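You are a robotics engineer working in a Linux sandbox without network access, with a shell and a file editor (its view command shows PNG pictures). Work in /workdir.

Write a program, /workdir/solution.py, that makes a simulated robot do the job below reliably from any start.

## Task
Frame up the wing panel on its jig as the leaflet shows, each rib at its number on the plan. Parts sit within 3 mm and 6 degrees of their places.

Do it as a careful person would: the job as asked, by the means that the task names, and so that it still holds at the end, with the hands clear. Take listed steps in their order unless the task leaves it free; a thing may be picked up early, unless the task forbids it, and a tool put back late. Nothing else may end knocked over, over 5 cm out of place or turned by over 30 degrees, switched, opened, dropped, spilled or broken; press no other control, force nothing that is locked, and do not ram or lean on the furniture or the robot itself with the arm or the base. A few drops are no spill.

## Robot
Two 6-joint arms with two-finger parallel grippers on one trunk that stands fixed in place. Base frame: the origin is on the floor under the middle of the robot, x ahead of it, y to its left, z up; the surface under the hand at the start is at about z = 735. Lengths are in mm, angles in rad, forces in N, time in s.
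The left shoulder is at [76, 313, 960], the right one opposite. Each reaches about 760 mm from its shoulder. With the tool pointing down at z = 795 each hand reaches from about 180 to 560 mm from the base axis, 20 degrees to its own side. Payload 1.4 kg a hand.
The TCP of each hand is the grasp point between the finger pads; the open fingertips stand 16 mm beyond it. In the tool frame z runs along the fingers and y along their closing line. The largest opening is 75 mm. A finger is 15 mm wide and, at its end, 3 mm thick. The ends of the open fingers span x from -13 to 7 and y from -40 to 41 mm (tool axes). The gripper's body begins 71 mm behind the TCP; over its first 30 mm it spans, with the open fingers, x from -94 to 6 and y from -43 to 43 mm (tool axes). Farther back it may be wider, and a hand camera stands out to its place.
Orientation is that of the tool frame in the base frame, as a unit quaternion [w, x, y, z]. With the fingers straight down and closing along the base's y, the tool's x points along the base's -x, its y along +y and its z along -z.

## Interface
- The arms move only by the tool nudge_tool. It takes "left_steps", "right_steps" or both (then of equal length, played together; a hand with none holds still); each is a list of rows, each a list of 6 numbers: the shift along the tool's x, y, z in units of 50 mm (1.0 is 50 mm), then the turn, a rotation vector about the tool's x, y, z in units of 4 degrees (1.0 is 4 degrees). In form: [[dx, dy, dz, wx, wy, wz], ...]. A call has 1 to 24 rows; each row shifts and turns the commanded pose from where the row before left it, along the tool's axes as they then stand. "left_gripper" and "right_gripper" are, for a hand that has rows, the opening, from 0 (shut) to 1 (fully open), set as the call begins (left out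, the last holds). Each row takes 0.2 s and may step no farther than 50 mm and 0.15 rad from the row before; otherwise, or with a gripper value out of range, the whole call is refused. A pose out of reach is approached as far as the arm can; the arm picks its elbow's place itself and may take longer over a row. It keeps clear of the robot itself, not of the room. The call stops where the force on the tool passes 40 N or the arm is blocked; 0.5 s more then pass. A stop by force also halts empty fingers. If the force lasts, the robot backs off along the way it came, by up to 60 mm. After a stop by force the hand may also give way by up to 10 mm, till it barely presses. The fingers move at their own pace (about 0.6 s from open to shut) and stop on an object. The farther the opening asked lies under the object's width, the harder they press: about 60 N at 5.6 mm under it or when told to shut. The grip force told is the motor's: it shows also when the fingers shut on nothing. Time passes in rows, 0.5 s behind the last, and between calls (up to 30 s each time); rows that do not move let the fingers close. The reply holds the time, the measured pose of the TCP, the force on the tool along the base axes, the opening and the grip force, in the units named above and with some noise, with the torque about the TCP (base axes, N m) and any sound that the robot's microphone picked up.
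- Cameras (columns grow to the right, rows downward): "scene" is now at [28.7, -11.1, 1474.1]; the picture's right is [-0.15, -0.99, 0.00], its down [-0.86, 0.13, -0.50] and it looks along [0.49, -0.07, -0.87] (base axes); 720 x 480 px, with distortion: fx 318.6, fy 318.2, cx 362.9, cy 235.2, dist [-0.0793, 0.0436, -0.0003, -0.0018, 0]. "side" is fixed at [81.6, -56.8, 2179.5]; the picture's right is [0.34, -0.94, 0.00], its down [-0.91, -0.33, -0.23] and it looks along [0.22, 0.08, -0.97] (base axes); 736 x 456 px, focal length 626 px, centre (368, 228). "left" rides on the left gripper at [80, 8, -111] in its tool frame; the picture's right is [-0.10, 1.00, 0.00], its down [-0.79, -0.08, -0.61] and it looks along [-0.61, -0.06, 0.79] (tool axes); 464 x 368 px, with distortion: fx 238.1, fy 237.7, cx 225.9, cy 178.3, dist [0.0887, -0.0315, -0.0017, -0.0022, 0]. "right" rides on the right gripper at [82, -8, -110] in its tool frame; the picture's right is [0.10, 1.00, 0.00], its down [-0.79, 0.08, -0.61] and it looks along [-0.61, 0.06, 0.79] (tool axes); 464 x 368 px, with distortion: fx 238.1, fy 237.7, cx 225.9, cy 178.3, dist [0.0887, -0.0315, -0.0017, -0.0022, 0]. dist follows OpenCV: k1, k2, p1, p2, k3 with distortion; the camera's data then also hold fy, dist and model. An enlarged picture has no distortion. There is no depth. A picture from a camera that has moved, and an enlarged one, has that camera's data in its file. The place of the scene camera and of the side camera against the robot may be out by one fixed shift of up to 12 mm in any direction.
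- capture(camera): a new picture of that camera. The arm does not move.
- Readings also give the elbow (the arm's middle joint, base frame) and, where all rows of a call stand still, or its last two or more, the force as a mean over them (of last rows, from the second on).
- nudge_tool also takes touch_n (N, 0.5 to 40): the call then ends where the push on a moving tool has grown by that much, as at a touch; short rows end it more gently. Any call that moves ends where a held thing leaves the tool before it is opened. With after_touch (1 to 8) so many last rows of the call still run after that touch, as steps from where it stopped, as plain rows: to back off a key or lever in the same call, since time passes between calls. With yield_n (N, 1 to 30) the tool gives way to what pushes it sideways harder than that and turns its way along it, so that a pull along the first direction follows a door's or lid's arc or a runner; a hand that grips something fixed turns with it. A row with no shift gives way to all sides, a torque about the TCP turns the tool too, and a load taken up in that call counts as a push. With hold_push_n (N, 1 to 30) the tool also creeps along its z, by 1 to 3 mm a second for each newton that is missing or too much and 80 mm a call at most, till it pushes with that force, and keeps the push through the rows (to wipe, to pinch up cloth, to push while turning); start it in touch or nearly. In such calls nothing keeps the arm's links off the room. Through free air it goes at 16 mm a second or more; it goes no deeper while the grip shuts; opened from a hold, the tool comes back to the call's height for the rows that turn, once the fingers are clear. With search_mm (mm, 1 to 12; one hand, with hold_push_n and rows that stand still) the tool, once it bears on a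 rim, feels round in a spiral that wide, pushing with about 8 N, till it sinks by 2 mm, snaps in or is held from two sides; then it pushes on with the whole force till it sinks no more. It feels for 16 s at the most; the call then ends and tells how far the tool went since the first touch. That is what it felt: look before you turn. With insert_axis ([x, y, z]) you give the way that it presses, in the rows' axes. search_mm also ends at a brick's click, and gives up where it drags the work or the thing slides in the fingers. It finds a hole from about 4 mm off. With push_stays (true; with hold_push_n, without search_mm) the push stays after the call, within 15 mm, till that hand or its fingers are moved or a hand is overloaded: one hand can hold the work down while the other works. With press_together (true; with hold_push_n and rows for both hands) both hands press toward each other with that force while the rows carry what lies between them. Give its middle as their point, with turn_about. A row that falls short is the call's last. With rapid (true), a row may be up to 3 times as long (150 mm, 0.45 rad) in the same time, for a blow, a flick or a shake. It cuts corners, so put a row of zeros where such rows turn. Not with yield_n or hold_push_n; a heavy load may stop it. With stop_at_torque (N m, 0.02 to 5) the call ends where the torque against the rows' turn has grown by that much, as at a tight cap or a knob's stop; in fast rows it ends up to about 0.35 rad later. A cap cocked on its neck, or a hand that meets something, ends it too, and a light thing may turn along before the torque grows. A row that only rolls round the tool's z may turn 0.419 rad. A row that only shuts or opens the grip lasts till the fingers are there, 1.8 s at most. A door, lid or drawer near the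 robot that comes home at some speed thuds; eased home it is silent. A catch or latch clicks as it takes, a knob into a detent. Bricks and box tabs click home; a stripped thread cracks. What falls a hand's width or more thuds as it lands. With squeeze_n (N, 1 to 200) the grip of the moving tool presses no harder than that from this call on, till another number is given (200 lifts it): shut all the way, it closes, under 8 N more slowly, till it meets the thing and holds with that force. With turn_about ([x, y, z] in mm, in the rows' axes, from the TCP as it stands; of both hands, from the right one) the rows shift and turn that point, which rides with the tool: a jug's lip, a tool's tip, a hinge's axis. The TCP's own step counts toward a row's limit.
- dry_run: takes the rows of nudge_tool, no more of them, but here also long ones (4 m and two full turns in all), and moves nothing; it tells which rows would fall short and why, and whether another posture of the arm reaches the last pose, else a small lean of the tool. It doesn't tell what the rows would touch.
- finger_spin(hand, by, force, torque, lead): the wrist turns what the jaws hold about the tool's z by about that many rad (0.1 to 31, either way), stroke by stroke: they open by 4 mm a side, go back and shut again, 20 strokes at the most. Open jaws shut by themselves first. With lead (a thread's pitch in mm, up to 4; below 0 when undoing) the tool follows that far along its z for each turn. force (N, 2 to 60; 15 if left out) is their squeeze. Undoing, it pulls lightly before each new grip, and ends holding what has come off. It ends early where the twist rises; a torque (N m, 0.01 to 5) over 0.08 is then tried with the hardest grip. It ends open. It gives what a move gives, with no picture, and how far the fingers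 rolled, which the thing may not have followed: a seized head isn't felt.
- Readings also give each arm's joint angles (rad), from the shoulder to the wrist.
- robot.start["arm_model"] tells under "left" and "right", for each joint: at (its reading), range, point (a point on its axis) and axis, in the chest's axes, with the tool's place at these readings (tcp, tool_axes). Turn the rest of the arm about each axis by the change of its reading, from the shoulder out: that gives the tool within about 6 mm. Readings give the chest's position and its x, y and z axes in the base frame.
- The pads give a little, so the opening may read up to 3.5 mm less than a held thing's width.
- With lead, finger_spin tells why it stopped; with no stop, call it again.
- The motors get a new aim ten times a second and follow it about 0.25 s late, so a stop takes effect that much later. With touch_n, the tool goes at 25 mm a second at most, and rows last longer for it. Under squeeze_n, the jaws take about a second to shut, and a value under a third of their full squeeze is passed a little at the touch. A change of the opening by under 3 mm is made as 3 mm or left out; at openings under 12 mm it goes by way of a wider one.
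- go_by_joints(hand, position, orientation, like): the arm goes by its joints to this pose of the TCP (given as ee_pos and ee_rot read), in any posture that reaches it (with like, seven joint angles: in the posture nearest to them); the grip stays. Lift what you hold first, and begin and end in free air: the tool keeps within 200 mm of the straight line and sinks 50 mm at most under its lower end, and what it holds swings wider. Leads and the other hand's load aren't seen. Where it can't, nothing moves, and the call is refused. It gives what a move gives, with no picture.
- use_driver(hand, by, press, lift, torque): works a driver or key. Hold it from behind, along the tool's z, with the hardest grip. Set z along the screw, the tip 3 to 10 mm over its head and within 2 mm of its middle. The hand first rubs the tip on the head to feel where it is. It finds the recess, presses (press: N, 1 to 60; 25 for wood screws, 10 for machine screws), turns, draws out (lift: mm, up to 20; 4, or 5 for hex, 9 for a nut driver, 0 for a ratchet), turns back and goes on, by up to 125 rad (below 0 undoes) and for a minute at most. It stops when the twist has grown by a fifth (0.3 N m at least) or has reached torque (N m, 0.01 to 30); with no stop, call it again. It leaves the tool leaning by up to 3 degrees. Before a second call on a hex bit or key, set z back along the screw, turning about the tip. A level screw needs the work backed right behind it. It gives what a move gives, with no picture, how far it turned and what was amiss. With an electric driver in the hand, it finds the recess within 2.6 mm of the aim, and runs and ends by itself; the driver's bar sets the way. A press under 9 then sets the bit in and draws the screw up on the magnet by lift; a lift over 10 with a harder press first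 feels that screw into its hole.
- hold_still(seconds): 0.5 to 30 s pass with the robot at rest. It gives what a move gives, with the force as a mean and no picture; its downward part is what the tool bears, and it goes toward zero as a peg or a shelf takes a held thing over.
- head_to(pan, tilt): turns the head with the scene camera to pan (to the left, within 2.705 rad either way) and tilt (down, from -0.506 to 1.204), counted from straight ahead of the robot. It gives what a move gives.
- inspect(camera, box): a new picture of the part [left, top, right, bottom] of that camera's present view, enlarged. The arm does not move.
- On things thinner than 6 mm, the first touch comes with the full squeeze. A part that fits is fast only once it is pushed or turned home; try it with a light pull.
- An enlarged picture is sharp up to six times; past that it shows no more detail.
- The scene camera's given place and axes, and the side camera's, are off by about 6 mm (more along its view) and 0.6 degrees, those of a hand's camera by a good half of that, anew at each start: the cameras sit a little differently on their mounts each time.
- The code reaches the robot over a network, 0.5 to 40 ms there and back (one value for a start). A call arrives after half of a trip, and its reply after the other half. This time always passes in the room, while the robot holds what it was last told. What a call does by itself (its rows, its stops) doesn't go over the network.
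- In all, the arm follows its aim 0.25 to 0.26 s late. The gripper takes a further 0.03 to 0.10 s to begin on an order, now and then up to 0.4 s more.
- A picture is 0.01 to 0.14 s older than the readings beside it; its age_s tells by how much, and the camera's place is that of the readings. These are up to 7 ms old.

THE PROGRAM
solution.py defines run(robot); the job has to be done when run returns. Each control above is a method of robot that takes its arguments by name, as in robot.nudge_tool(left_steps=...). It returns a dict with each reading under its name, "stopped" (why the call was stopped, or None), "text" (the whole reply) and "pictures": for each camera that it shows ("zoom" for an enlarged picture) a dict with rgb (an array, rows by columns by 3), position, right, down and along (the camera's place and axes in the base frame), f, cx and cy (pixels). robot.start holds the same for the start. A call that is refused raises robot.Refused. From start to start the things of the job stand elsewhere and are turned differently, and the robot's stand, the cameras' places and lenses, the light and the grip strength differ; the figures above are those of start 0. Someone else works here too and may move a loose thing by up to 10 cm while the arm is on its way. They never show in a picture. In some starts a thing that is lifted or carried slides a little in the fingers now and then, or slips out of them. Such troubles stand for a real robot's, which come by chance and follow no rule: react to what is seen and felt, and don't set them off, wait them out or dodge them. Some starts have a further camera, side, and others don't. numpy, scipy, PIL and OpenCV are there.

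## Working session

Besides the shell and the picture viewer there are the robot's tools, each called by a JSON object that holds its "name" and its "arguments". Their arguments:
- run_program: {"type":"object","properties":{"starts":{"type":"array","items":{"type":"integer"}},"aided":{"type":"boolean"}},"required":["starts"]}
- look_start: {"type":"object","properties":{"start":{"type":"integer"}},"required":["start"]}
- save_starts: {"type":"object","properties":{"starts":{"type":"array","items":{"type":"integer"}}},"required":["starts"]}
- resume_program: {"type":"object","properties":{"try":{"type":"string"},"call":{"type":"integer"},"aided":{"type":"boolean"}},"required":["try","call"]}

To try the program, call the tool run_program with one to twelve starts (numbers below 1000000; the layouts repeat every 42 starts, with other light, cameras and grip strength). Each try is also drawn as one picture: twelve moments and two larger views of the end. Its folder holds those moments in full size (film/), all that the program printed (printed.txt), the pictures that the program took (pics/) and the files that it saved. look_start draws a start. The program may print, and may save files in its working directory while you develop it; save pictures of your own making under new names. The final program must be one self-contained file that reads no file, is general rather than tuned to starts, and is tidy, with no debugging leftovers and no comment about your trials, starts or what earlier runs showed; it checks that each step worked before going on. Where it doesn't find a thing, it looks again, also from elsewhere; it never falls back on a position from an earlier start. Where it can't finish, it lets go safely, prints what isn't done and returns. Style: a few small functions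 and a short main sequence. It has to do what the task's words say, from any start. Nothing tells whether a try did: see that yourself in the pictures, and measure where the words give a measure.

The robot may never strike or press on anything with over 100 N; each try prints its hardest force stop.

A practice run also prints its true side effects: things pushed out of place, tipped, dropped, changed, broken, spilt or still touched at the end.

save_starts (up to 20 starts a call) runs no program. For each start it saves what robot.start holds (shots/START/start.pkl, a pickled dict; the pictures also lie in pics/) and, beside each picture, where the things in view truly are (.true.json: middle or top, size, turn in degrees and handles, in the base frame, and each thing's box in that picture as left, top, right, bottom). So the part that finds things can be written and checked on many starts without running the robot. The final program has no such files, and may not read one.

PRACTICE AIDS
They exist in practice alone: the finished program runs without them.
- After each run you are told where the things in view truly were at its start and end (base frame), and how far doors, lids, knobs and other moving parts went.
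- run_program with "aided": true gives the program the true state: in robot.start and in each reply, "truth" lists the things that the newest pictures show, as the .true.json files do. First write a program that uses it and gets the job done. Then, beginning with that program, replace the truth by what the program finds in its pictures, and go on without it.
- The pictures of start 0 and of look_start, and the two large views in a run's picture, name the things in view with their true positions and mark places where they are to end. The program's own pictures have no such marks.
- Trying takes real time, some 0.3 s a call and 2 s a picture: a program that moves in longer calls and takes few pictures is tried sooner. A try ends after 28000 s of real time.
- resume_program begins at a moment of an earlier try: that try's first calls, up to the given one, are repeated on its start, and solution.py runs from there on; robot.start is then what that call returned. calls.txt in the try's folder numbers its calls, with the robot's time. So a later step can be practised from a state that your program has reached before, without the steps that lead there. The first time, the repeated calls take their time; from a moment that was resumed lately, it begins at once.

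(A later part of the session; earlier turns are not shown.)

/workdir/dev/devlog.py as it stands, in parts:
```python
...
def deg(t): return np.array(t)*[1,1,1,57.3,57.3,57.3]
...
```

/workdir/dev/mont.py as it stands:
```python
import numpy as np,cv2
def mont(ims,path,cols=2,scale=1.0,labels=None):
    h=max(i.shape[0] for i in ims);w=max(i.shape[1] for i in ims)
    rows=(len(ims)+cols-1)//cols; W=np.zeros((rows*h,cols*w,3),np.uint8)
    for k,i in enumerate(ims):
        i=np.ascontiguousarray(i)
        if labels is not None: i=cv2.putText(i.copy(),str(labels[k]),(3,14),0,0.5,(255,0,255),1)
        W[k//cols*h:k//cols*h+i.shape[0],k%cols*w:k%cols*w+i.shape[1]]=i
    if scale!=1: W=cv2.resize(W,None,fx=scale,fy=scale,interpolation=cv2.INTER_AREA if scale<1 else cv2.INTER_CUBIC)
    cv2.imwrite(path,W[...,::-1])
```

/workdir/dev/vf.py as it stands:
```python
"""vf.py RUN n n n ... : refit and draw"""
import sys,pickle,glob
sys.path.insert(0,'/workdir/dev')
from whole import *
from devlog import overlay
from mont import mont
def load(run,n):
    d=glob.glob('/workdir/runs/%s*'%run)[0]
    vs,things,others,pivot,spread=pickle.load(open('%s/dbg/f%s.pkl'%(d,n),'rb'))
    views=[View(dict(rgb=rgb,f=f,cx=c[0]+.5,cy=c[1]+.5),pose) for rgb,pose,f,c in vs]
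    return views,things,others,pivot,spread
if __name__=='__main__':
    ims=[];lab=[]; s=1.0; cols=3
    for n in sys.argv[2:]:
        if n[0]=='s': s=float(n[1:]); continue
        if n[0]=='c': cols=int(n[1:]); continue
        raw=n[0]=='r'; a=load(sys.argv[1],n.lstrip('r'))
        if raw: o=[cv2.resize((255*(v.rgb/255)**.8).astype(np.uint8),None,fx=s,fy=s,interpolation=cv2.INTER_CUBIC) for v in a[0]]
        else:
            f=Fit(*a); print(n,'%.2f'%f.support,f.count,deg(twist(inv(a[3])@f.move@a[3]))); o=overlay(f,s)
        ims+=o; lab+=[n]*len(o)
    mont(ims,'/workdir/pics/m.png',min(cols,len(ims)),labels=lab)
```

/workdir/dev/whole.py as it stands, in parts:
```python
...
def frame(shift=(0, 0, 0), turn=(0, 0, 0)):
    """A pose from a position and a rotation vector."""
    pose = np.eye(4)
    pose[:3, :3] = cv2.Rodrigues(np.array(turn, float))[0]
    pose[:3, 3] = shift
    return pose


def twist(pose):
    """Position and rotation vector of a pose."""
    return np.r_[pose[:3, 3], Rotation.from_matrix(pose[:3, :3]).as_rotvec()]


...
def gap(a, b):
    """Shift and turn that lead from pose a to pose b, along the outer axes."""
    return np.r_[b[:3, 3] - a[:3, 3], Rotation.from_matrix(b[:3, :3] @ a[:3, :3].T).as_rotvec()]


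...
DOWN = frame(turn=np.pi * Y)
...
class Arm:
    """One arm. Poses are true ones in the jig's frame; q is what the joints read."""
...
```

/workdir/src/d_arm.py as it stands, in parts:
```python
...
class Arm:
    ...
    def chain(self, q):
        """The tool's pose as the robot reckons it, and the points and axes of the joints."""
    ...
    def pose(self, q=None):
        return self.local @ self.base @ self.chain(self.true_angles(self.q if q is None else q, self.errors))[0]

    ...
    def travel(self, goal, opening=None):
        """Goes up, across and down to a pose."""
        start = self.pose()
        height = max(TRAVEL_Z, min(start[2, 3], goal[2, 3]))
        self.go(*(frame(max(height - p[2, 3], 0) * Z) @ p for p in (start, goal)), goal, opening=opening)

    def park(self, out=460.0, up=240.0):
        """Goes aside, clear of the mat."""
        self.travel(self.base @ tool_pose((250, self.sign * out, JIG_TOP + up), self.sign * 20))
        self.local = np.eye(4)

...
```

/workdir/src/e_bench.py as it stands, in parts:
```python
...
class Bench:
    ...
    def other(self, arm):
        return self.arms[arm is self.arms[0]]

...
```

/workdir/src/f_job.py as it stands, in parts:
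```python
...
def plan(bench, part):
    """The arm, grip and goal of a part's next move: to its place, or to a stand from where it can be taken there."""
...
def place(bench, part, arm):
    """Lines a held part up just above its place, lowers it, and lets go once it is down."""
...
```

{"name": "resume_program", "arguments": {"try": "024_start0", "call": 63, "aided": true}}

```text
start 0: the program crashed; ended at 1047 s after 464 calls; force stops 0; side effects: wp rib7 is still touched; picture: runs/025_start0/film.png
truly, at the start (base frame, mm): wing jig middle [443.0, -20.0, 761.0], turned -90.0 degrees; leading edge strip middle [630.0, -14.0, 767.0], turned -93.0 degrees; trailing edge strip middle [584.0, -14.0, 762.0], turned -84.0 degrees; slotted spar web middle [309.0, -10.0, 756.0], turned -90.0 degrees; numbered rib middle [411.0, -365.0, 759.0], turned -180.0 degrees; numbered rib middle [411.0, 332.0, 759.0], turned 180.0 degrees; numbered rib middle [523.0, -362.0, 758.0], turned 180.0 degrees; numbered rib middle [523.0, 334.0, 758.0], turned 180.0 degrees; numbered rib middle [355.0, -360.0, 758.0], turned -180.0 degrees; numbered rib middle [355.0, 337.0, 757.0], turned -180.0 degrees; numbered rib middle [467.0, -357.0, 757.0], turned 180.0 degrees; numbered rib middle [467.0, 339.0, 756.0], turned 180.0 degrees; numbered rib middle [579.0, 340.0, 756.0], turned 180.0 degrees; top spar middle [277.0, -20.0, 762.0], turned -90.0 degrees; wing tip block middle [586.0, -334.0, 753.0], turned -4.0 degrees; carbon arm middle [199.0, 684.0, 952.0], turned 3.0 degrees
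truly, at the end (base frame, mm): wing jig middle [443.0, -20.0, 761.0], turned -90.0 degrees; leading edge strip middle [362.0, -14.0, 771.0], turned -90.0 degrees; trailing edge strip middle [504.0, -14.0, 766.0], turned -90.0 degrees; slotted spar web middle [408.0, -10.0, 772.0], turned -90.0 degrees; numbered rib middle [435.0, 170.0, 775.0], turned -90.0 degrees; numbered rib middle [433.0, 125.0, 775.0], turned -90.0 degrees; numbered rib middle [432.0, 80.0, 774.0], turned -90.0 degrees; numbered rib middle [431.0, 35.0, 774.0], turned -90.0 degrees; numbered rib middle [430.0, -10.0, 774.0], turned -90.0 degrees; numbered rib middle [429.0, -55.0, 773.0], turned -89.0 degrees; numbered rib middle [212.0, -219.0, 923.0], turned 171.0 degrees; numbered rib middle [467.0, 339.0, 756.0], turned 180.0 degrees; numbered rib middle [579.0, 340.0, 756.0], turned 180.0 degrees; top spar middle [277.0, -20.0, 762.0], turned -90.0 degrees; wing tip block middle [586.0, -334.0, 753.0], turned -4.0 degrees; green project board middle [455.0, -20.0, 747.0], turned -90.0 degrees
1 2.08 [-2.74 -1.11 -0.34 -0.08 -0.09 -0.33] 
   register 0.89 380 [-0.05  1.55 -2.55  0.56 -0.1  -0.06] [f167]
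  locate 0.89 150 [-0.03  0.01  0.1   0.09 -0.02  0.06] doubt [0.19 0.06 0.28 0.18 0.1  0.11] [f168]
      settle 3 0.74 [-0.42  0.11 -0.68 -0.14 -0.02 -0.06] 
  closed 2.70 60.20 [-0.27  1.24  1.65  0.17  0.03  0.06] 
      settle 16 103.07 [ 21.02 -74.64  48.15   2.44   0.15 -27.34] 
   register 0.84 591 [-2.64 -1.71  5.84 -0.21  0.14 -0.01] [f169]
Traceback (most recent call last):
  File "/workdir/dev/whole.py", line 1135, in run
    finish(resume(robot,'/workdir/runs/024_start0/dbg/leading_edge.pkl'))
    ~~~~~~^^^^^^^^^^^^^^^^^^^^^^^^^^^^^^^^^^^^^^^^^^^^^^^^^^^^^^^^^^^^^^^
  File "/workdir/dev/whole.py", line 1129, in finish
    build(bench, part)
    ~~~~~^^^^^^^^^^^^^
  File "/workdir/dev/whole.py", line 1107, in build
    place(bench, part, arm)
    ~~~~~^^^^^^^^^^^^^^^^^^
  File "/workdir/dev/whole.py", line 1075, in place
    bench.sight(part, arm, posts, [3, 1, 3, 6 if part.long else 2, 2, 1] if not attempt else [1, 1, 1, 2, 1, 0.5])
    ~~~~~~~~~~~^^^^^^^^^^^^^^^^^^^^^^^^^^^^^^^^^^^^^^^^^^^^^^^^^^^^^^^^^^^^^^^^^^^^^^^^^^^^^^^^^^^^^^^^^^^^^^^^^^^
  File "/workdir/dev/whole.py", line 945, in sight
    helper.travel(viewpoint, opening=FULL_OPENING)
    ~~~~~~~~~~~~~^^^^^^^^^^^^^^^^^^^^^^^^^^^^^^^^^
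  File "/workdir/dev/whole.py", line 649, in travel
    self.go(*(frame(max(height - p[2, 3], 0) * Z) @ p for p in (start, goal)), goal, opening=opening)
    ~~~~~~~^^^^^^^^^^^^^^^^^^^^^^^^^^^^^^^^^^^^^^^^^^^^^^^^^^^^^^^^^^^^^^^^^^^^^^^^^^^^^^^^^^^^^^^^^^
  File "/workdir/dev/whole.py", line 643, in go
    self.send(commands + commands[-1:] * 2, opening)
    ~~~~~~~~~^^^^^^^^^^^^^^^^^^^^^^^^^^^^^^^^^^^^^^^
  File "/workdir/dev/whole.py", line 606, in send
    self.read(self.robot.nudge_tool(**{self.side + "_steps": rows}, **options))
              ~~~~~~~~~~~~~~~~~~~~~^^^^^^^^^^^^^^^^^^^^^^^^^^^^^^^^^^^^^^^^^^^
  File "/workdir/dev/devlog.py", line 45, in call
    r=f(**a); s._n+=1
Refused: row 8 steps farther than a row can; nothing moved
```

```bash
cd /workdir; grep -v "register" runs/025_start0/printed.txt | cut -c1-150 | sed 's/doubt.*\[f/[f/' | head -190
```

```text
== checkpoint leading edge calls 0 robot time 142.2 real 111 cpu 1
plan leading edge 68.00 right [   7.46   -4.4    15.54  -49.12   26.26 -165.82] [-80.     5.8    0.     0.     0.   -87.19] 
      settle 1 3.85 [ 0.04  1.33  3.73 -0.17 -0.36  0.12] 
  locate 0.86 123 [-0.58 -0.22 -0.01  0.09  0.02 -0.16] [f2]
      settle 2 1.07 [-0.7  -1.24 -0.31 -0.11  0.1   0.2 ] 
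  closed 7.80 60.20 [-1.09 -0.87 -1.34 -0.25 -0.05 -0.18] 
      settle 1 1.48 [-0.58 -0.92 -0.16 -0.15  0.2  -0.14] 
  sight leading edge 0.70 194 moved [ 0.49 -0.57  0.14  0.46  0.5  -0.2 ] [f6]
  at [ 2.23 -1.67 24.37  0.38 -0.61 -0.4 ] true [-78.   4.  34. -90.   2.]
      settle 5 0.58 [ 0.06 -0.05  0.7  -0.1  -0.02  0.13] 
      lower [-0.18 -0.03  7.35 -0.28 -0.19 -0.04] [ 1.7 -1.1 10.7] 
  sight leading edge 0.63 202 moved [ 0.61  0.45  1.94  0.72 -1.96  0.34] [f10]
  at [ 1.3  -1.35  6.7  -2.11 -1.04  0.31] true [-80.   6.  15. -90.   2.]
  down off 2.28 14.03 rest 0 
      settle 1 0.45 [-0.01 -0.04 -0.76  0.13  0.15  0.1 ] 
  sight leading edge 0.72 200 moved [-0.68 -0.14 -0.55  0.44  0.4  -0.14] [f14]
  at [ 0.31  0.93 17.84  0.54 -0.44 -0.11] true [-80.   7.  26. -90.   0.]
      settle 4 0.65 [-0.25 -0.58 -0.2   0.01 -0.21 -0.03] 
      lower [-1.37 -1.57  7.11 -0.74  0.15 -0.13] [-2.6 -3.   8.7] 
  sight leading edge 0.71 228 moved [ 0.46  0.19  0.74 -1.3  -1.25  0.18] [f18]
  at [-0.11 -2.94  6.07 -2.02  1.29 -0.12] true [-81.   4.  14. -90.   2.]
  down off 3.05 11.63 rest 1.10 
      settle 1 0.67 [-0.22 -0.16  1.03 -0.05  0.19  0.09] 
  sight leading edge 0.70 189 moved [-0.59 -0.15 -0.29  1.26  0.37 -0.12] [f22]
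  at [-0.15  0.42 19.23  0.33 -1.24 -0.21] true [-81.   6.  27. -90.   1.]
      settle 3 0.40 [-0.01  0.18  0.03  0.08 -0.13 -0.09] 
      lower [-0.76  0.08  3.62 -0.26  0.35 -0.03] [-1.1 -2.7  6.9] 
  sight leading edge 0.69 188 moved [ 1.27 -0.09 -0.46 -2.06 -0.17  0.1 ] [f26]
  at [-0.18 -1.66  2.   -0.47  2.3  -0.05] true [-80.   6.  11. -90.   1.]
  down off 1.67 1.92 rest 1.48 
      settle 1 1.94 [1.5  0.65 1.38 0.11 0.12 0.1 ] 
  sight leading edge 0.69 184 moved [-1.33 -0.02 -0.13  2.05  0.34 -0.21] [f30]
  at [ 1.86  1.68 20.22  0.52 -2.01 -0.12] true [-79.   8.  29. -90.   2.]
      settle 9 0.76 [-0.02  0.74 -0.6   0.01 -0.08  0.01] 
      lower [-1.28  0.17  4.01 -0.18  0.25 -0.14] [ 0.7 -2.1  5.9] 
  sight leading edge 0.69 192 moved [ 1.23  0.05 -0.13 -3.05 -0.25  0.22] [f34]
  at [-0.39 -1.56  1.74 -0.53  3.27 -0.08] true [-81.   6.  11. -90.   1.]
  down off 1.58 2.35 rest 0.89 
      settle 1 1.16 [-0.21  0.35  0.88  0.06  0.15 -0.26] 
  sight leading edge 0.69 198 moved [-1.17  0.04  0.05  2.63  0.26 -0.17] [f38]
  at [-0.    1.45 19.42  0.43 -2.51 -0.36] true [-81.   7.  28. -90.   3.]
      settle 4 0.64 [-0.46 -0.21 -0.02 -0.14 -0.   -0.04] 
      lower [-0.15  0.23  3.63 -0.24  0.31 -0.09] [ 2.  -1.   6.9] 
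  sight leading edge 0.67 188 moved [-0.35 -0.08  0.02 -1.96 -0.23  0.13] [f42]
  at [ 0.01  0.22  1.73 -0.56  2.18  0.05] true [-80.   6.  11. -90.   1.]
  down off 0.24 2.67 rest 0.75 
  sight leading edge 0.77 248 moved [ 0.82 -0.08 -1.22  0.96  0.19  0.03] [f46]
  at [ 0.07 -0.58  0.54 -0.33  1.23  0.08] true [-80.   6.   8. -90.   0.]
PLACED leading edge True 0.60 1.54 
== checkpoint trailing edge calls 108 robot time 342.8 real 494 cpu 24
plan trailing edge 32.00 right [   7.46   -1.49   12.16  -50.58    8.95 -170.75] [ 60.86   5.8    0.    -0.    -0.   -96.04] 
      settle 1 8.77 [-3.23 -2.24 -8.16 -0.65  0.97 -0.06] 
  locate 0.89 119 [ 0.49 -0.14  0.12  0.03  0.01 -0.04] [f48]
      settle 3 0.97 [-0.15 -0.02 -0.98  0.06 -0.21  0.  ] 
  closed 20.30 59.50 [-0.26 -0.18  2.27 -0.15 -0.06  0.08] 
      settle 1 1.48 [-0.31 -0.69  1.22 -0.21 -0.13 -0.28] 
  sight trailing edge 0.81 204 moved [-0.45  0.03  0.65  1.13  0.2  -0.06] [f52]
  at [ 1.7  -0.19 26.79 -0.25 -1.18 -0.18] true [ 62.   6.  30. -90.   1.]
      settle 3 0.64 [-0.28  0.13  1.47  0.16 -0.07 -0.05] 
      lower [-0.62  0.01  3.    0.04  0.1  -0.07] [-3.  -2.8  5. ] 
  sight trailing edge 0.87 232 moved [ 0.01  0.05 -0.11  0.02  0.   -0.05] [f56]
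  at [ 0.16 -0.45  9.09  0.11 -0.02 -0.16] true [ 61.   6.  13. -90.   0.]
  down off 0.68 0.66 rest 8.80 
  sight trailing edge 0.83 297 moved [ 0.24 -0.1  -9.75  0.32 -0.07  0.13] [f60]
  at [ 0.04 -0.66 -0.68  0.01 -0.33 -0.03] true [ 60.   6.   3. -90.   0.]
PLACED trailing edge True 0.68 0.89 
== checkpoint spar web calls 142 robot time 408.9 real 604 cpu 32
plan spar web 0.00 left [-13.9    0.    20.07   0.    -5.     0.  ] [-34.5    9.9    0.     0.     0.   -90.01] 
      settle 1 1.72 [ 0.47  0.33  1.67  0.07 -0.22 -0.48] 
  locate 0.86 241 [0.63 0.   0.01 0.01 0.01 0.07] [f62]
      settle 1 0.83 [-0.8   0.45  0.44 -0.07  0.39 -0.19] 
  closed 2.70 60.00 [ 0.2   0.18 -1.    0.26  0.17  0.07] 
      settle 1 1.97 [ 0.62  0.23  2.96 -0.03 -0.32 -0.34] 
  sight spar web 0.74 310 moved [-0.67 -0.07  0.17 -0.34 -0.04 -0.03] [f66]
  at [-0.28  1.25 28.37  0.    0.3  -0.4 ] true [-35.  11.  38. -90.   0.]
      settle 7 0.82 [ 0.46  0.22 -0.32  0.17 -0.04 -0.1 ] 
      lower [-0.32 -0.66  3.26  0.26 -0.01  0.05] [0.  1.  5.5] 
  sight spar web 0.73 438 moved [-0.07 -0.04  0.26  1.22 -0.05 -0.08] [f70]
  at [ 0.42 -0.1   0.21  0.25 -1.4   0.02] true [-35.  10.  10. -90.   0.]
  down off 0.50 1.07 rest 0 
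  sight spar web 0.77 445 moved [-0.05  0.05 -0.56  0.18 -0.19 -0.02] [f74]
  at [ 0.5  -0.08 -0.29  0.06 -1.58 -0.01] true [-35.  10.   9. -90.   0.]
PLACED spar web True 0.52 0.55 
== checkpoint rib W1 calls 178 robot time 482.6 real 727 cpu 39
plan rib W1 30.00 right [ 13.9    0.    31.67   7.85  -0.   179.84] [-133.36   36.85  -16.3     0.4    -0.49  -90.05] 
      settle 1 1.72 [-1.91  1.15  0.74 -0.06 -0.    0.18] 
  locate 0.76 138 [0.63 0.07 0.05 0.17 0.01 0.02] [f76]
      settle 2 0.88 [ 1.03  0.18  0.45  0.12 -0.09  0.15] 
  closed 2.70 59.00 [ 0.33 -0.87 -1.01 -0.08 -0.19 -0.04] 
      settle 1 1.62 [ 1.32  0.01  0.3  -0.22 -0.19 -0.17] 
      lower [ 0.73 -0.23  5.2  -0.23 -0.18 -0.21] [-0.1 -2.4  6. ] 
plan rib W1 0.00 left [14.1   0.   31.67  0.   -5.    0.  ] [-34.5 190.    0.    0.    0.    0. ] 
      settle 1 1.71 [-0.28  1.11  1.49  0.16  0.07 -0.2 ] 
  locate 0.86 172 [ 2.97  0.12  0.21  0.05 -0.04 -0.15] [f78]
      settle 1 0.69 [ 0.51  0.37 -0.55  0.04  0.18 -0.12] 
  closed 2.70 60.00 [ 0.75 -0.99 -0.01  0.21  0.04 -0.01] 
      settle 1 1.35 [-0.87  0.43  0.59  0.2   0.22 -0.3 ] 
  sight rib W1 0.79 248 moved [-0.24 -0.22  1.06 -0.66  0.19 -0.18] [f81]
  at [-1.38 -0.51 33.19 -0.31  0.18 -0.45] true [ -9. 190.  45. -90.   0.]
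      settle 5 0.48 [ 0.26 -0.1   0.5  -0.07 -0.25  0.05] 
      lower [ 0.01 -0.91  3.17  0.07  0.02  0.16] [0.6 0.8 4.8] 
  sight rib W1 0.62 183 moved [ 0.28 -0.1  -0.36 -0.77 -0.18  0.04] [f84]
  at [ 0.82 -0.66 -0.14 -0.93 -0.04  0.2 ] true [ -7. 190.  12. -90.   0.]
  down off 0.83 0.20 rest 0 
  sight rib W1 0.64 222 moved [-0.   -0.04 -0.08 -1.02 -0.    0.04] [f87]
  at [ 0.82 -0.93 -0.21 -1.95 -0.04  0.24] true [ -7. 190.  12. -90.   0.]
PLACED rib W1 True 1.13 0.31 
== checkpoint rib W2 calls 220 robot time 575.6 real 867 cpu 45
plan rib W2 0.00 left [14.1   0.   30.77  0.   -5.    0.  ] [-34.5 145.    0.    0.    0.    0. ] 
      settle 1 2.25 [-1.26 -1.45  1.78 -0.05  0.15 -0.25] 
  locate 0.85 165 [-0.07 -0.06  0.16  0.12 -0.03  0.04] [f89]
      settle 1 1.12 [ 1.54 -0.27 -0.01 -0.07 -0.09  0.01] 
  closed 2.70 59.80 [-0.11 -0.6  -0.12  0.11  0.06 -0.05] 
      settle 1 2.09 [ 0.64 -2.03  1.43  0.17  0.04  0.  ] 
  sight rib W2 0.80 182 moved [ 0.21 -0.3   1.12 -0.97 -0.07 -0.26] [f92]
  at [ 0.93 -0.12 30.98 -0.37 -0.26 -0.25] true [ -8. 145.  43. -90.   1.]
      settle 5 0.37 [-0.28  0.07  0.02 -0.06  0.11 -0.09] 
      lower [ 0.42 -0.24  3.26  0.03 -0.23  0.03] [ 2.2 -0.4  5.2] 
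  sight rib W2 0.75 180 moved [ 0.08  0.08 -0.2   0.3   0.05  0.06] [f95]
  at [ 0.49 -0.32 -0.09  0.17 -0.11  0.04] true [ -9. 145.  12. -90.   1.]
  down off 0.49 0.18 rest 0 
  sight rib W2 0.74 230 moved [ 0.22  0.31 -0.15 -0.24  0.16  0.21] [f98]
  at [ 0.68 -0.1  -0.21 -0.07  0.04  0.25] true [ -9. 145.  12. -90.   0.]
PLACED rib W2 True 0.69 0.28 
== checkpoint rib W3 calls 248 robot time 632.7 real 971 cpu 51
plan rib W3 5.00 right [ 11.31   0.    29.64   0.   -15.     0.  ] [-34.5 100.    0.    0.    0.    0. ] 
      settle 1 1.71 [-0.66 -0.54  1.61  0.08 -0.14 -0.19] 
  locate 0.87 166 [-0.19  0.21  0.04  0.19 -0.02  0.14] [f100]
      settle 1 0.26 [ 0.25 -0.21  0.17  0.04  0.14 -0.05] 
  closed 2.70 59.70 [-0.82  0.04 -1.15  0.16 -0.01  0.03] 
      settle 2 1.59 [ 1.45 -0.36 -1.39  0.07  0.12 -0.22] 
  sight rib W3 0.84 245 moved [ 0.41  0.79  1.26  0.15 -0.33  0.59] [f103]
  at [ 2.37 -3.16 21.91 -0.8  -0.02  0.49] true [ -8.  97.  33. -90.   1.]
        TRUTH rib1 [435. 170. 775. -90.   0.] change [-1.  0.  0.  0.  0.]
      settle 10 0.29 [-0.03  0.16  0.25 -0.07  0.04  0.11] 
        TRUTH slotted spar web [408. -10. 772. -90.   1.] change [0. 0. 0. 0. 1.]
      lower [ 0.76  1.64 11.06  0.12 -0.56 -0.19] [6.4 6.8 9.5] 
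        TRUTH slotted spar web [408. -10. 772. -90.   0.] change [ 0.  0.  0.  0. -1.]
  sight rib W3 0.82 231 moved [ 0.05 -0.61 -0.42 -0.11  0.39 -0.61] [f106]
  at [ 2.23  0.19  7.84  0.11 -0.24 -0.86] true [ -8. 100.  20. -91.   0.]
  down off 2.26 8.24 rest 0 
      settle 1 1.84 [-0.91 -1.06 -2.33 -0.16 -0.04 -0.22] 
  sight rib W3 0.86 244 moved [-0.14  0.23  0.11  0.66 -0.14  0.19] [f109]
  at [-0.46 -1.62 21.33  0.49 -0.24 -0.04] true [-11.  98.  33. -90.   0.]
      settle 5 0.50 [-0.1   0.34 -0.56 -0.1   0.16 -0.17] 
        TRUTH leading edge strip [362. -14. 771. -90.   0.] change [-1.  0.  0.  0.  0.]
        TRUTH slotted spar web [408. -10. 772. -90.   4.] change [0. 0. 0. 0. 4.]
        TRUTH rib2 [433. 125. 775. -90.   0.] change [-1.  0.  0.  0.  0.]
      lower [-1.49 -1.39 13.31 -0.51 -0.42 -0.12] [1.9 1.6 7.7] 
        TRUTH slotted spar web [408. -10. 772. -90.   1.] change [ 0.  0.  0.  0. -3.]
        TRUTH slotted spar web [408. -10. 772. -90.   0.] change [ 0.  0.  0.  0. -1.]
  sight rib W3 0.76 221 moved [ 0.64 -0.36  1.22 -0.65 -0.01 -0.43] [f112]
  at [ 1.4  -0.7  13.54 -0.81 -0.67 -0.58] true [-10. 100.  26. -91.   1.]
  down off 1.63 14.66 rest 0 
      settle 1 0.88 [-0.83  0.35 -0.18  0.11 -0.15 -0.02] 
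  sight rib W3 0.84 240 moved [-0.6  -0.08 -1.44 -0.55 -0.02  0.01] [f115]
  at [-0.3  -0.98 21.67 -0.31 -0.17 -0.22] true [-11. 100.  34. -90.   0.]
      settle 1 0.41 [-0.27  0.31  0.31 -0.1  -0.06 -0.07] 
        TRUTH rib2 [434. 125. 775. -90.   0.] change [1. 0. 0. 0. 0.]
      lower [ 0.08 -0.1   2.9  -0.26 -0.22 -0.15] [0.3 0.3 4.5] 
  sight rib W3 0.82 183 moved [-0.02 -0.02  0.13 -0.65  0.08  0.14] [f118]
  at [ 0.41 -0.   -0.09 -1.01 -0.22 -0.04] true [-10. 101.  12. -90.   0.]
  down off 0.41 0.31 rest 0 
  sight rib W3 0.81 226 moved [ 0.08 -0.01 -0.29 -0.39  0.36 -0.06] [f121]
  at [ 0.42 -0.09 -0.31 -1.4   0.14 -0.1 ] true [-10. 101.  11. -90.   0.]
PLACED rib W3 True 0.42 0.58 
== checkpoint rib W4 calls 307 robot time 748.3 real 1178 cpu 62
plan rib W4 0.00 left [14.1   0.   28.97  0.   -5.    0.  ] [-34.5  55.    0.    0.    0.    0. ] 
      settle 1 4.79 [-0.14 -1.79  4.62 -0.09 -0.46  0.04] 
  locate 0.90 186 [-0.22 -0.03  0.17 -0.04 -0.02 -0.03] [f123]
      settle 2 0.95 [-0.97  0.39 -0.56  0.16  0.15 -0.13] 
  closed 2.70 59.80 [ 0.83  1.14  0.07  0.16 -0.07  0.05] 
      settle 1 1.86 [ 1.07 -0.81  2.27  0.05 -0.3  -0.28] 
  sight rib W4 0.78 165 moved [-0.24 -0.07  1.32  0.18 -0.88 -0.02] [f126]
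  at [ 2.63  2.18 28.75  0.76 -1.13 -0.41] true [-10.  57.  40. -90.   1.]
      settle 10 0.77 [-0.37 -0.62 -0.06 -0.16 -0.2   0.02] 
        TRUTH rib2 [433. 125. 775. -90.   0.] change [-1.  0.  0.  0.  0.]
        TRUTH rib3 [432.  80. 774. -90.   0.] change [-1. -1.  0.  0.  0.]
      lower [ 0.1  -0.65  4.32  0.43  0.21  0.15] [-1.2  1.3  4.7] 
        TRUTH rib3 [432.  80. 774. -90.   1.] change [0. 0. 0. 0. 1.]
  sight rib W4 0.75 181 moved [ 0.24 -0.16 -0.81 -0.61  0.13 -0.12] [f129]
  at [ 0.43 -0.42  0.95 -0.36  0.77 -0.02] true [-12.  55.  12. -90.   1.]
  down off 0.45 1.51 rest 0 
  sight rib W4 0.77 227 moved [-0.16  0.32 -1.22  0.63 -0.6   0.02] [f132]
  at [ 0.37  0.01 -0.39  0.27  0.17  0.  ] true [-12.  55.  11. -90.   0.]
PLACED rib W4 True 0.37 0.65 
== checkpoint rib W5 calls 341 robot time 820.2 real 1286 cpu 68
plan rib W5 0.00 right [14.1   0.   28.07  0.   -5.    0.  ] [-34.5  10.    0.    0.    0.    0. ] 
      settle 1 5.73 [-4.93  0.01 -4.47  0.18  0.66 -0.21] 
  locate 0.87 153 [-0.07  0.01  0.12  0.09 -0.04  0.07] [f134]
```

View /workdir/runs/025_start0/film.png

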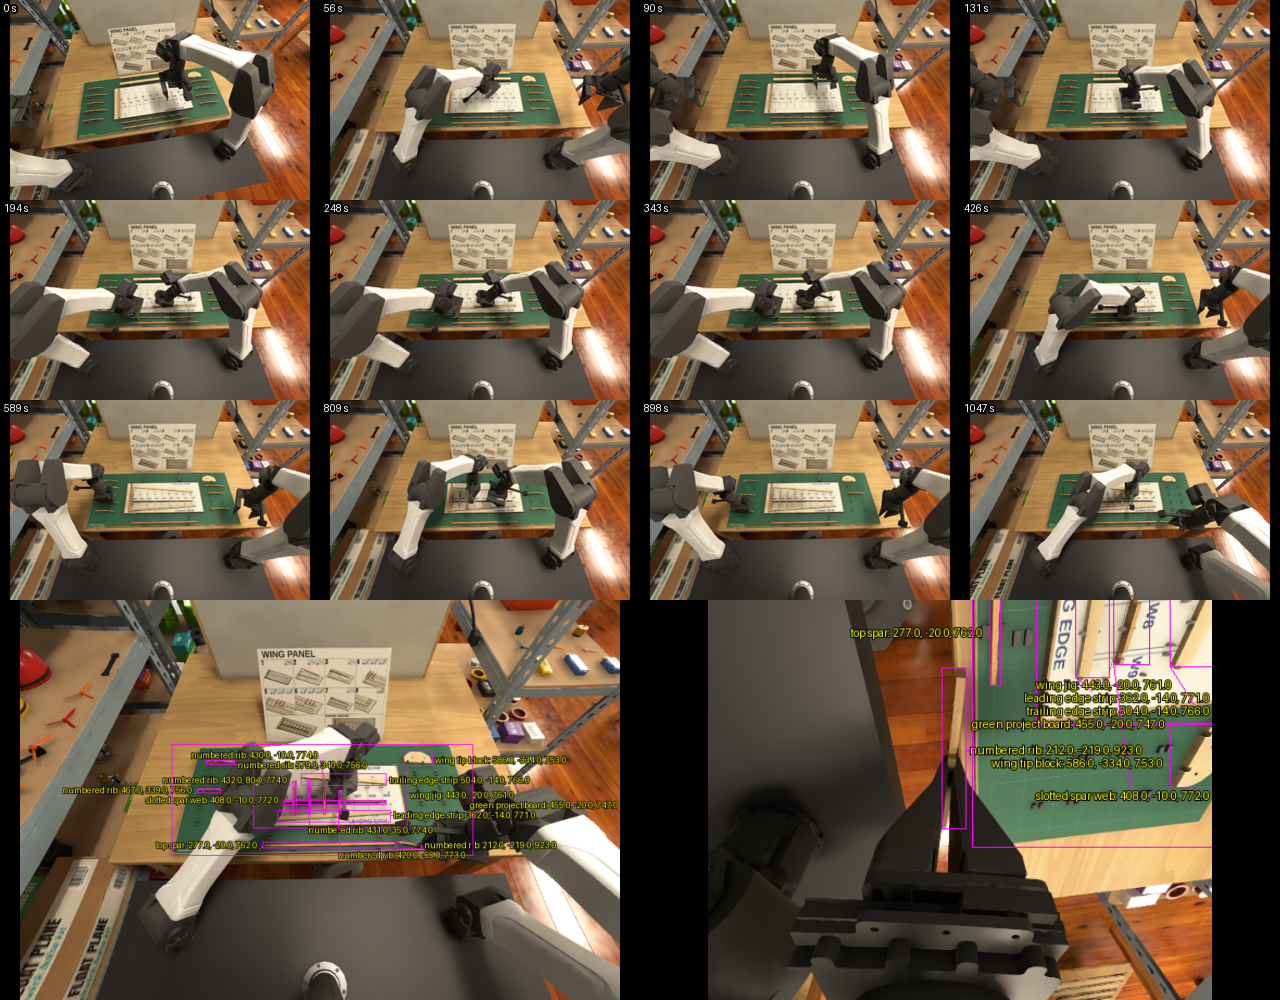

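```bash
cd /workdir; grep -v "register" runs/025_start0/printed.txt | cut -c1-150 | sed 's/doubt.*\[f/[f/' | sed -n '191,260p' | grep -v "^  File\|^    [a-z~^]"
```

```text
      settle 1 1.10 [-0.79  0.18  0.97  0.05 -0.23 -0.13] 
  closed 2.70 60.40 [-0.55  0.85 -1.27 -0.25 -0.04  0.29] 
      settle 1 1.42 [-0.15 -1.05 -1.45 -0.14  0.04 -0.18] 
  sight rib W5 0.77 227 moved [-0.3   0.23  0.71 -0.23 -0.64  0.02] [f137]
  at [-1.18 -3.37 23.35 -1.39  0.02 -0.24] true [-15.   6.  34. -90.   1.]
      settle 6 0.39 [-0.17  0.26  0.69  0.03 -0.14 -0.  ] 
        TRUTH slotted spar web [409. -10. 772. -90.   0.] change [1. 0. 0. 0. 0.]
        TRUTH rib2 [434. 125. 775. -90.   0.] change [1. 0. 0. 0. 0.]
        TRUTH rib3 [432.  80. 774. -90.   0.] change [ 0.  0.  0.  0. -1.]
      lower [-0.3   0.66  2.47 -0.03 -0.02 -0.01] [-0.5 -1.6  5.5] 
  sight rib W5 0.81 199 moved [ 0.54 -0.22  0.57 -0.57  0.85 -0.04] [f140]
  at [ 0.66  0.11 -0.38 -0.52 -0.08 -0.09] true [-13.  10.  11. -90.   1.]
  down off 0.67 0.46 rest 0 
  sight rib W5 0.83 245 moved [ 0.01  0.19 -0.08 -0.33  0.19 -0.25] [f143]
  at [ 0.64  0.29 -0.42 -0.85  0.11 -0.35] true [-13.  11.  11. -90.   0.]
PLACED rib W5 True 0.65 0.60 
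== checkpoint rib W6 calls 371 robot time 882.4 real 1387 cpu 72
plan rib W6 5.00 left [ 11.31   0.    26.94   0.   -15.     0.  ] [-34.5 -35.    0.    0.    0.    0. ] 
      settle 1 3.44 [-1.48 -3.84  1.94  0.27  0.24 -0.16] 
  locate 0.89 154 [-0.12 -0.02  0.23  0.07 -0.03 -0.08] [f145]
      settle 1 1.20 [-0.71 -1.32 -0.58  0.03  0.09  0.04] 
  closed 2.70 60.10 [-3.71  0.47  0.06  0.11  0.03  0.16] 
      settle 2 1.67 [ 0.16 -1.22  2.79 -0.13 -0.02 -0.14] 
  sight rib W6 0.75 137 moved [ 2.61 -0.37  1.54 -0.58 -1.21 -0.42] [f148]
  at [ 4.15 -1.04 31.22 -0.28 -1.43 -0.71] true [-11. -36.  42. -90.   1.]
      settle 4 0.50 [ 0.36 -0.27 -0.17  0.13 -0.04 -0.09] 
        TRUTH slotted spar web [408. -10. 772. -90.   0.] change [-1.  0.  0.  0.  0.]
        TRUTH rib5 [430. -10. 774. -90.   0.] change [ 0. -1.  0.  0.  0.]
      lower [-0.   -0.35  4.28 -0.03 -0.16 -0.05] [0.5 0.6 3.9] 
        TRUTH trailing edge strip [504. -14. 766. -90.   0.] change [1. 0. 0. 0. 0.]
        TRUTH slotted spar web [409. -10. 774. -90.   3.] change [1. 0. 2. 0. 3.]
        TRUTH rib3 [433.  80. 775. -90.   1.] change [1. 0. 1. 0. 1.]
        TRUTH rib4 [431.  35. 775. -90.   1.] change [0. 0. 1. 0. 1.]
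        TRUTH rib5 [430. -10. 774. -90.   1.] change [0. 0. 0. 0. 1.]
  sight rib W6 0.67 162 moved [-0.46  0.03 -0.47  0.16 -0.38  0.09] [f151]
  at [ 1.2  -0.81  6.23 -0.02  0.29 -0.13] true [-14. -36.  16. -90.   1.]
  down off 1.21 6.42 rest 0 
        TRUTH slotted spar web [408. -10. 772. -90.   0.] change [-1.  0. -2.  0. -3.]
        TRUTH rib3 [433.  80. 774. -90.   0.] change [ 0.  0. -1.  0. -1.]
        TRUTH rib4 [431.  35. 774. -90.   0.] change [ 0.  0. -1.  0. -1.]
        TRUTH rib5 [430. -10. 774. -90.   0.] change [ 0.  0.  0.  0. -1.]
      settle 1 0.82 [ 0.76  0.04  1.15 -0.15  0.06 -0.08] 
  sight rib W6 0.75 142 moved [ 0.69 -0.05  0.17 -0.09 -0.12 -0.08] [f154]
  at [ 3.27 -2.72 27.05 -0.42 -0.88 -0.16] true [-12. -37.  37. -90.   0.]
      settle 3 0.58 [ 0.01  0.41 -0.64  0.    0.07 -0.16] 
      lower [-0.13 -0.6   4.6  -0.04 -0.2  -0.1 ] [ 1.  -1.   4.4] 
        TRUTH slotted spar web [409. -10. 774. -90.   2.] change [1. 0. 2. 0. 2.]
        TRUTH rib3 [433.  80. 775. -90.   1.] change [0. 0. 1. 0. 1.]
        TRUTH rib4 [432.  35. 775. -90.   1.] change [1. 0. 1. 0. 1.]
        TRUTH rib5 [431. -10. 775. -90.   1.] change [1. 0. 1. 0. 1.]
        TRUTH rib2 [434. 125. 775. -90.   1.] change [0. 0. 0. 0. 1.]
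  sight rib W6 0.68 162 moved [-1.05  0.05 -0.26  0.11 -0.05  0.06] [f157]
  at [ 0.76 -0.84  5.63  0.12  0.09 -0.09] true [-14. -36.  16. -90.   1.]
  down off 0.96 5.69 rest 0 
        TRUTH rib5 [430. -10. 774. -90.   1.] change [-1.  0. -1.  0.  0.]
        TRUTH slotted spar web [409. -10. 772. -90.   0.] change [ 0.  0. -2.  0. -2.]
        TRUTH rib2 [434. 125. 775. -90.   0.] change [ 0.  0.  0.  0. -1.]
        TRUTH rib3 [433.  80. 774. -90.   0.] change [ 0.  0. -1.  0. -1.]
        TRUTH rib4 [431.  35. 774. -90.   0.] change [-1.  0. -1.  0. -1.]
        TRUTH rib5 [430. -10. 774. -90.   0.] change [ 0.  0.  0.  0. -1.]
        TRUTH slotted spar web [408. -10. 772. -90.   0.] change [-1.  0.  0.  0.  0.]
        TRUTH rib2 [433. 125. 775. -90.   1.] change [-1.  0.  0.  0.  1.]
        TRUTH rib3 [432.  80. 774. -90.   0.] change [-1.  0.  0.  0.  0.]
        TRUTH rib2 [433. 125. 775. -90.   0.] change [ 0.  0.  0.  0. -1.]
        TRUTH slotted spar web [408. -10. 772. -90.   4.] change [0. 0. 0. 0. 4.]
        TRUTH slotted spar web [408. -10. 772. -90.   0.] change [ 0.  0.  0.  0. -4.]
      settle 5 2.27 [-0.41  0.39 -7.3   0.04 -0.04  0.02] 
  sight rib W6 0.76 167 moved [ 1.39  0.01 -0.24  0.21  0.47 -0.  ] [f160]
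  at [ 0.63  0.01  0.66  0.55  0.38 -0.07] true [-14. -35.  11. -90.   1.]
        TRUTH leading edge strip [363. -14. 771. -90.   0.] change [1. 0. 0. 0. 0.]
```

```bash
cd /workdir; grep -v "register" runs/025_start0/printed.txt | cut -c1-150 | sed 's/doubt.*\[f/[f/' | sed -n '261,290p' | grep -v "^  File\|^    [a-z~^]"; cd dev; python3 vf.py 025 151 r151 160 s1.2 c2
```

```text
        TRUTH leading edge strip [362. -14. 771. -90.   0.] change [-1.  0.  0.  0.  0.]
      settle 9 0.82 [-0.54 -0.13 -1.22 -0.03  0.28  0.14] 
      lower [ 0.88 -0.58  3.05  0.16 -0.2   0.03] [ 1.8 -0.4  4.5] 
  sight rib W6 0.74 158 moved [-0.24 -0.01  0.23 -0.02  0.31 -0.04] [f163]
  at [ 0.72 -0.56 -0.17  0.36 -0.05  0.11] true [-14. -35.  10. -89.   1.]
  down off 0.73 0.21 rest 0 
  sight rib W6 0.77 212 moved [ 0.06  0.57 -0.16  0.51  0.03  0.3 ] [f166]
  at [ 0.78  0.02 -0.32  0.87 -0.01  0.42] true [-14. -35.  10. -89.   0.]
PLACED rib W6 True 0.79 0.36 
== checkpoint rib W7 calls 433 robot time 1002.8 real 1659 cpu 82
plan rib W7 0.00 right [14.1   0.   26.27  0.   -5.    0.  ] [-34.5 -80.    0.    0.    0.    0. ] 
      settle 1 2.08 [-2.74 -1.11 -0.34 -0.08 -0.09 -0.33] 
  locate 0.89 150 [-0.03  0.01  0.1   0.09 -0.02  0.06] [f168]
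      settle 3 0.74 [-0.42  0.11 -0.68 -0.14 -0.02 -0.06] 
  closed 2.70 60.20 [-0.27  1.24  1.65  0.17  0.03  0.06] 
      settle 16 103.07 [ 21.02 -74.64  48.15   2.44   0.15 -27.34] 
Traceback (most recent call last):
151 0.67 167 [-0.53  0.1  -0.51  0.23 -0.35  0.16]
160 0.75 166 [ 1.4   0.02 -0.25  0.18  0.48  0.02]
```

View /workdir/pics/m.png

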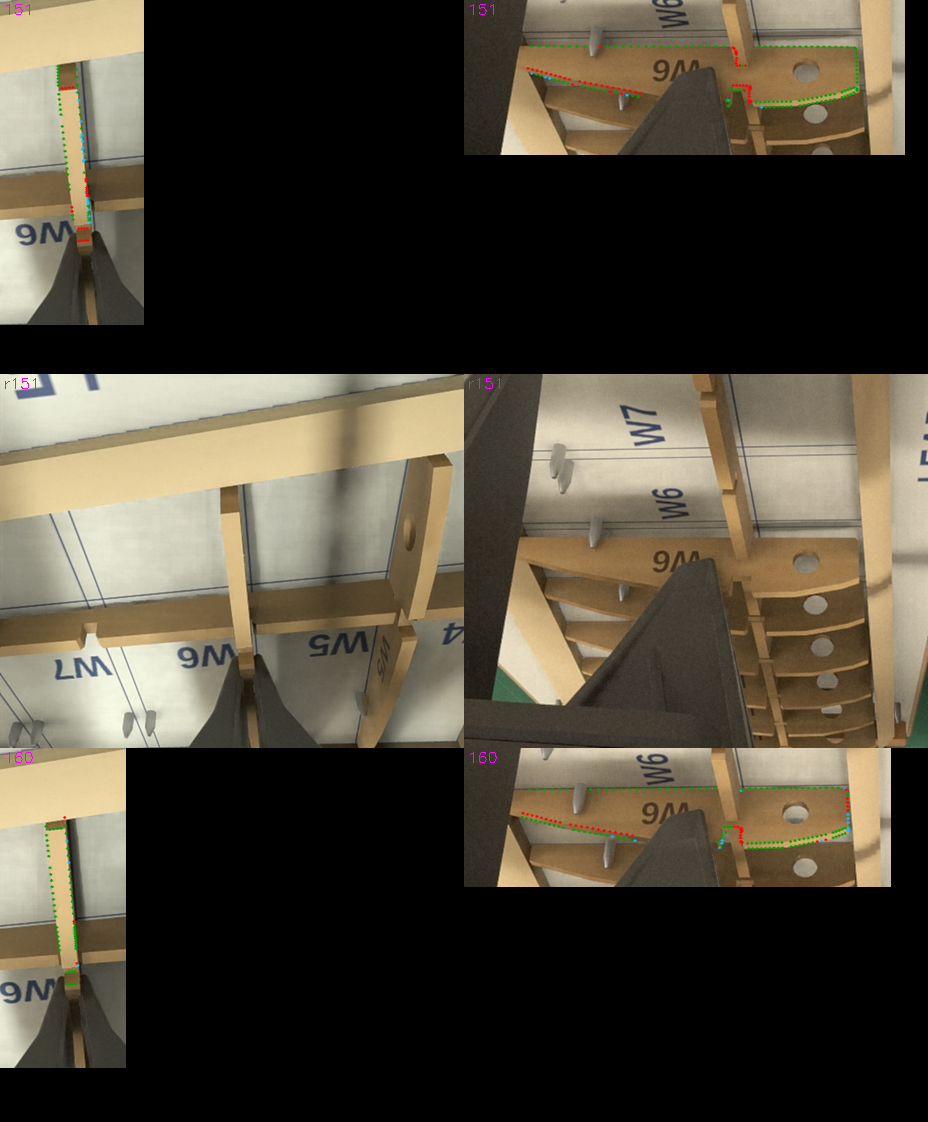

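```bash
cd /workdir; sed -n '490,530p' runs/025_start0/calls.txt | tr '\n' ';' | cut -c1-1500; echo; cd dev; cat > t12.py <<'E'
from vf import *
bench,start=pickle.load(open('../runs/025_start0/dbg/rib_W7.pkl','rb'))
part=bench.parts[9]
arm,grip,goal=plan(bench,part)
for a in bench.arms: print(a.side,a.q,deg(twist(a.pose()@DOWN)), 'aim',a.aim, deg(gap(a.command,a.chain(a.q)[0])))
def send(self,path,opening=None,**k):
    for q in path: print(self.side,q,deg(twist(self.pose(q)@DOWN)))
    self.q=self.aim=path[-1]
Arm.send=send
bench.other(arm).park(400,130)
arm.travel(frame(25*Z)@part.pose@inv(grip))
print()
arm.travel(frame(28*Z)@part.place@inv(grip))
E
python3 t12.py | awk 'NR<4 || NR%2==0'
```

```text
490 997.6 s inspect;491 998.0 s inspect;492 1000.0 s nudge_tool;493 1001.9 s nudge_tool;494 1002.8 s nudge_tool;495 1002.9 s inspect;496 1003.2 s inspect;497 1004.9 s nudge_tool;498 1010.4 s nudge_tool;499 1013.1 s nudge_tool;500 1015.6 s nudge_tool;501 1015.7 s inspect;502 1017.3 s nudge_tool;503 1019.8 s nudge_tool;504 1022.4 s nudge_tool;505 1024.9 s nudge_tool;506 1026.2 s nudge_tool;507 1028.4 s nudge_tool;508 1031.6 s nudge_tool;509 1032.3 s nudge_tool;510 1033.1 s nudge_tool;511 1033.8 s nudge_tool;512 1034.5 s nudge_tool;513 1035.3 s nudge_tool;514 1036.0 s nudge_tool;515 1036.7 s nudge_tool;516 1037.5 s nudge_tool;517 1038.2 s nudge_tool;518 1039.0 s nudge_tool;519 1039.7 s nudge_tool;520 1040.4 s nudge_tool;521 1041.2 s nudge_tool;522 1041.9 s nudge_tool;523 1042.6 s nudge_tool;524 1043.4 s nudge_tool;525 1046.1 s nudge_tool;526 1046.1 s inspect;

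plan rib W7 0.00 right [14.1   0.   26.27  0.   -5.    0.  ] [-34.5 -80.    0.    0.    0.    0. ] 
left [0.79 1.06 1.01 0.86 1.72 0.73] [-19.14 -37.89  18.     0.74 -14.23   0.41] aim [0.79 1.04 1.01 0.88 1.72 0.73] [ 1.12 -2.02 -5.47 -0.27 -0.21  0.01]
right [ 0.3   0.35  2.05  0.53  1.3  -1.06] [ -53.65 -173.28   53.12   14.29  -16.09   79.21] aim [ 0.29  0.37  2.05  0.52  1.28 -1.08] [ 1.2  -1.87  6.48 -0.53 -0.66 -1.26]
left [0.79 1.01 0.97 0.94 1.72 0.73] [-16.46 -40.36  52.05  -0.01 -15.02   0.5 ]
left [0.79 0.97 0.85 1.09 1.72 0.73] [-17.94 -40.15  96.76  -0.03 -15.03   0.5 ]
left [0.72 0.73 1.3  0.9  1.68 0.7 ] [-36.86  15.96  95.57  -0.66 -12.82   2.43]
left [0.64 0.54 1.59 0.81 1.65 0.67] [-56.28  69.67 100.49  -0.92 -11.22   4.59]
left [0.54 0.38 1.81 0.76 1.62 0.61] [-75.6  123.27 105.43  -1.1   -9.63   6.76]
left [0.42 0.24 1.98 0.74 1.58 0.53] [-94.82 176.78 110.38  -1.2   -8.07   8.93]
left [0.27 0.12 2.11 0.78 1.56 0.42] [-119.05  231.76  115.69   -0.73   -5.35   11.1 ]
left [0.09 0.03 2.19 0.81 1.53 0.28] [-138.21  284.25  120.95   -0.83   -3.77   13.29]
left [-0.12 -0.03  2.23  0.86  1.52  0.1 ] [-157.09  336.63  126.36   -0.85   -2.21   15.49]
left [-0.35 -0.01  2.19  0.91  1.51 -0.09] [-169.57  391.41  132.61   -0.68   -0.84   17.68]
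left [-0.46  0.02  2.17  0.93  1.54 -0.18] [-181.66  421.3   132.64    0.41    1.13   18.77]
left [-0.46  0.02  2.17  0.93  1.54 -0.18] [-181.66  421.3   132.64    0.41    1.13   18.77]
right [ 0.3   0.27  1.98  0.66  1.29 -1.07] [ -50.67 -169.93   93.65   14.47  -17.52   79.87]
right [ 0.25  0.35  1.92  0.7   1.34 -0.88] [ -47.74 -188.47   81.83   13.75  -11.69   66.36]
right [ 0.22  0.4   1.85  0.74  1.36 -0.71] [ -42.33 -199.76   81.81   13.16   -8.93   54.42]
right [ 0.18  0.44  1.8   0.78  1.39 -0.54] [ -36.9  -211.06   81.77   12.26   -6.5    42.42]
right [ 0.14  0.48  1.74  0.81  1.41 -0.37] [ -31.46 -222.36   81.71   11.12   -4.41   30.38]
right [ 0.09  0.52  1.69  0.84  1.44 -0.2 ] [ -26.01 -233.67   81.63    9.77   -2.67   18.32]
right [ 0.05  0.55  1.65  0.87  1.47 -0.03] [ -20.55 -244.99   81.53    8.26   -1.29    6.22]
right [0.01 0.57 1.61 0.89 1.5  0.14] [ -15.08 -256.33   81.42    6.61   -0.26   -5.89]
right [-0.02  0.59  1.58  0.91  1.53  0.31] [  -9.6  -267.68   81.31    4.89    0.41  -18.02]
right [-0.06  0.6   1.56  0.92  1.56  0.49] [  -4.12 -279.05   81.19    3.11    0.7   -30.15]
right [-0.09  0.61  1.55  0.93  1.59  0.66] [   1.37 -290.44   81.07    1.33    0.62  -42.29]
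right [-0.12  0.61  1.54  0.93  1.62  0.85] [   6.85 -301.85   80.95   -0.43    0.15  -54.43]
right [-0.15  0.58  1.55  0.94  1.65  1.03] [  12.21 -313.26   87.92   -1.72   -1.58  -66.57]
right [-0.18  0.56  1.58  0.92  1.68  1.22] [  18.08 -324.77   88.54   -2.79   -3.54  -78.72]
right [-0.19  0.55  1.59  0.91  1.71  1.41] [  24.69 -336.44   88.66   -3.86   -5.4   -90.84]
right [-0.19  0.67  1.67  0.74  1.71  1.41] [  19.26 -335.32   25.69   -5.14   -3.49  -90.63]
right [-0.19  0.67  1.67  0.74  1.71  1.41] [  19.26 -335.32   25.69   -5.14   -3.49  -90.63]
right [-0.19  0.6   1.62  0.85  1.71  1.41] [  23.27 -335.62   64.88   -4.45   -4.5   -90.68]
right [-0.15  0.55  1.6   0.92  1.69  1.34] [  17.39 -314.1    89.19   -3.43   -3.7   -83.79]
right [-0.06  0.54  1.62  0.9   1.68  1.21] [  11.73 -280.1    89.08   -2.52   -3.38  -71.7 ]
right [0.03 0.53 1.62 0.89 1.66 1.09] [   6.08 -246.11   89.01   -1.66   -3.28  -59.61]
right [0.12 0.57 1.59 0.89 1.65 0.97] [   4.43 -211.66   81.23   -1.24   -2.78  -47.5 ]
right [0.22 0.59 1.57 0.88 1.65 0.85] [  -1.29 -177.31   81.14   -0.55   -3.08  -35.41]
right [0.31 0.61 1.53 0.9  1.64 0.74] [ -10.17 -143.96   81.31   -0.36   -2.87  -23.3 ]
right [0.41 0.64 1.48 0.92 1.64 0.62] [ -17.76 -110.75   81.34   -0.15   -3.06  -11.19]
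right [0.5  0.68 1.41 0.93 1.65 0.51] [-22.67 -78.24  80.98  -0.3   -4.06   0.89]
right [0.5  0.72 1.5  0.81 1.65 0.51] [-25.14 -80.32  44.64  -0.35  -3.95   0.79]
right [0.5  0.72 1.5  0.81 1.65 0.51] [-25.14 -80.32  44.64  -0.35  -3.95   0.79]
```

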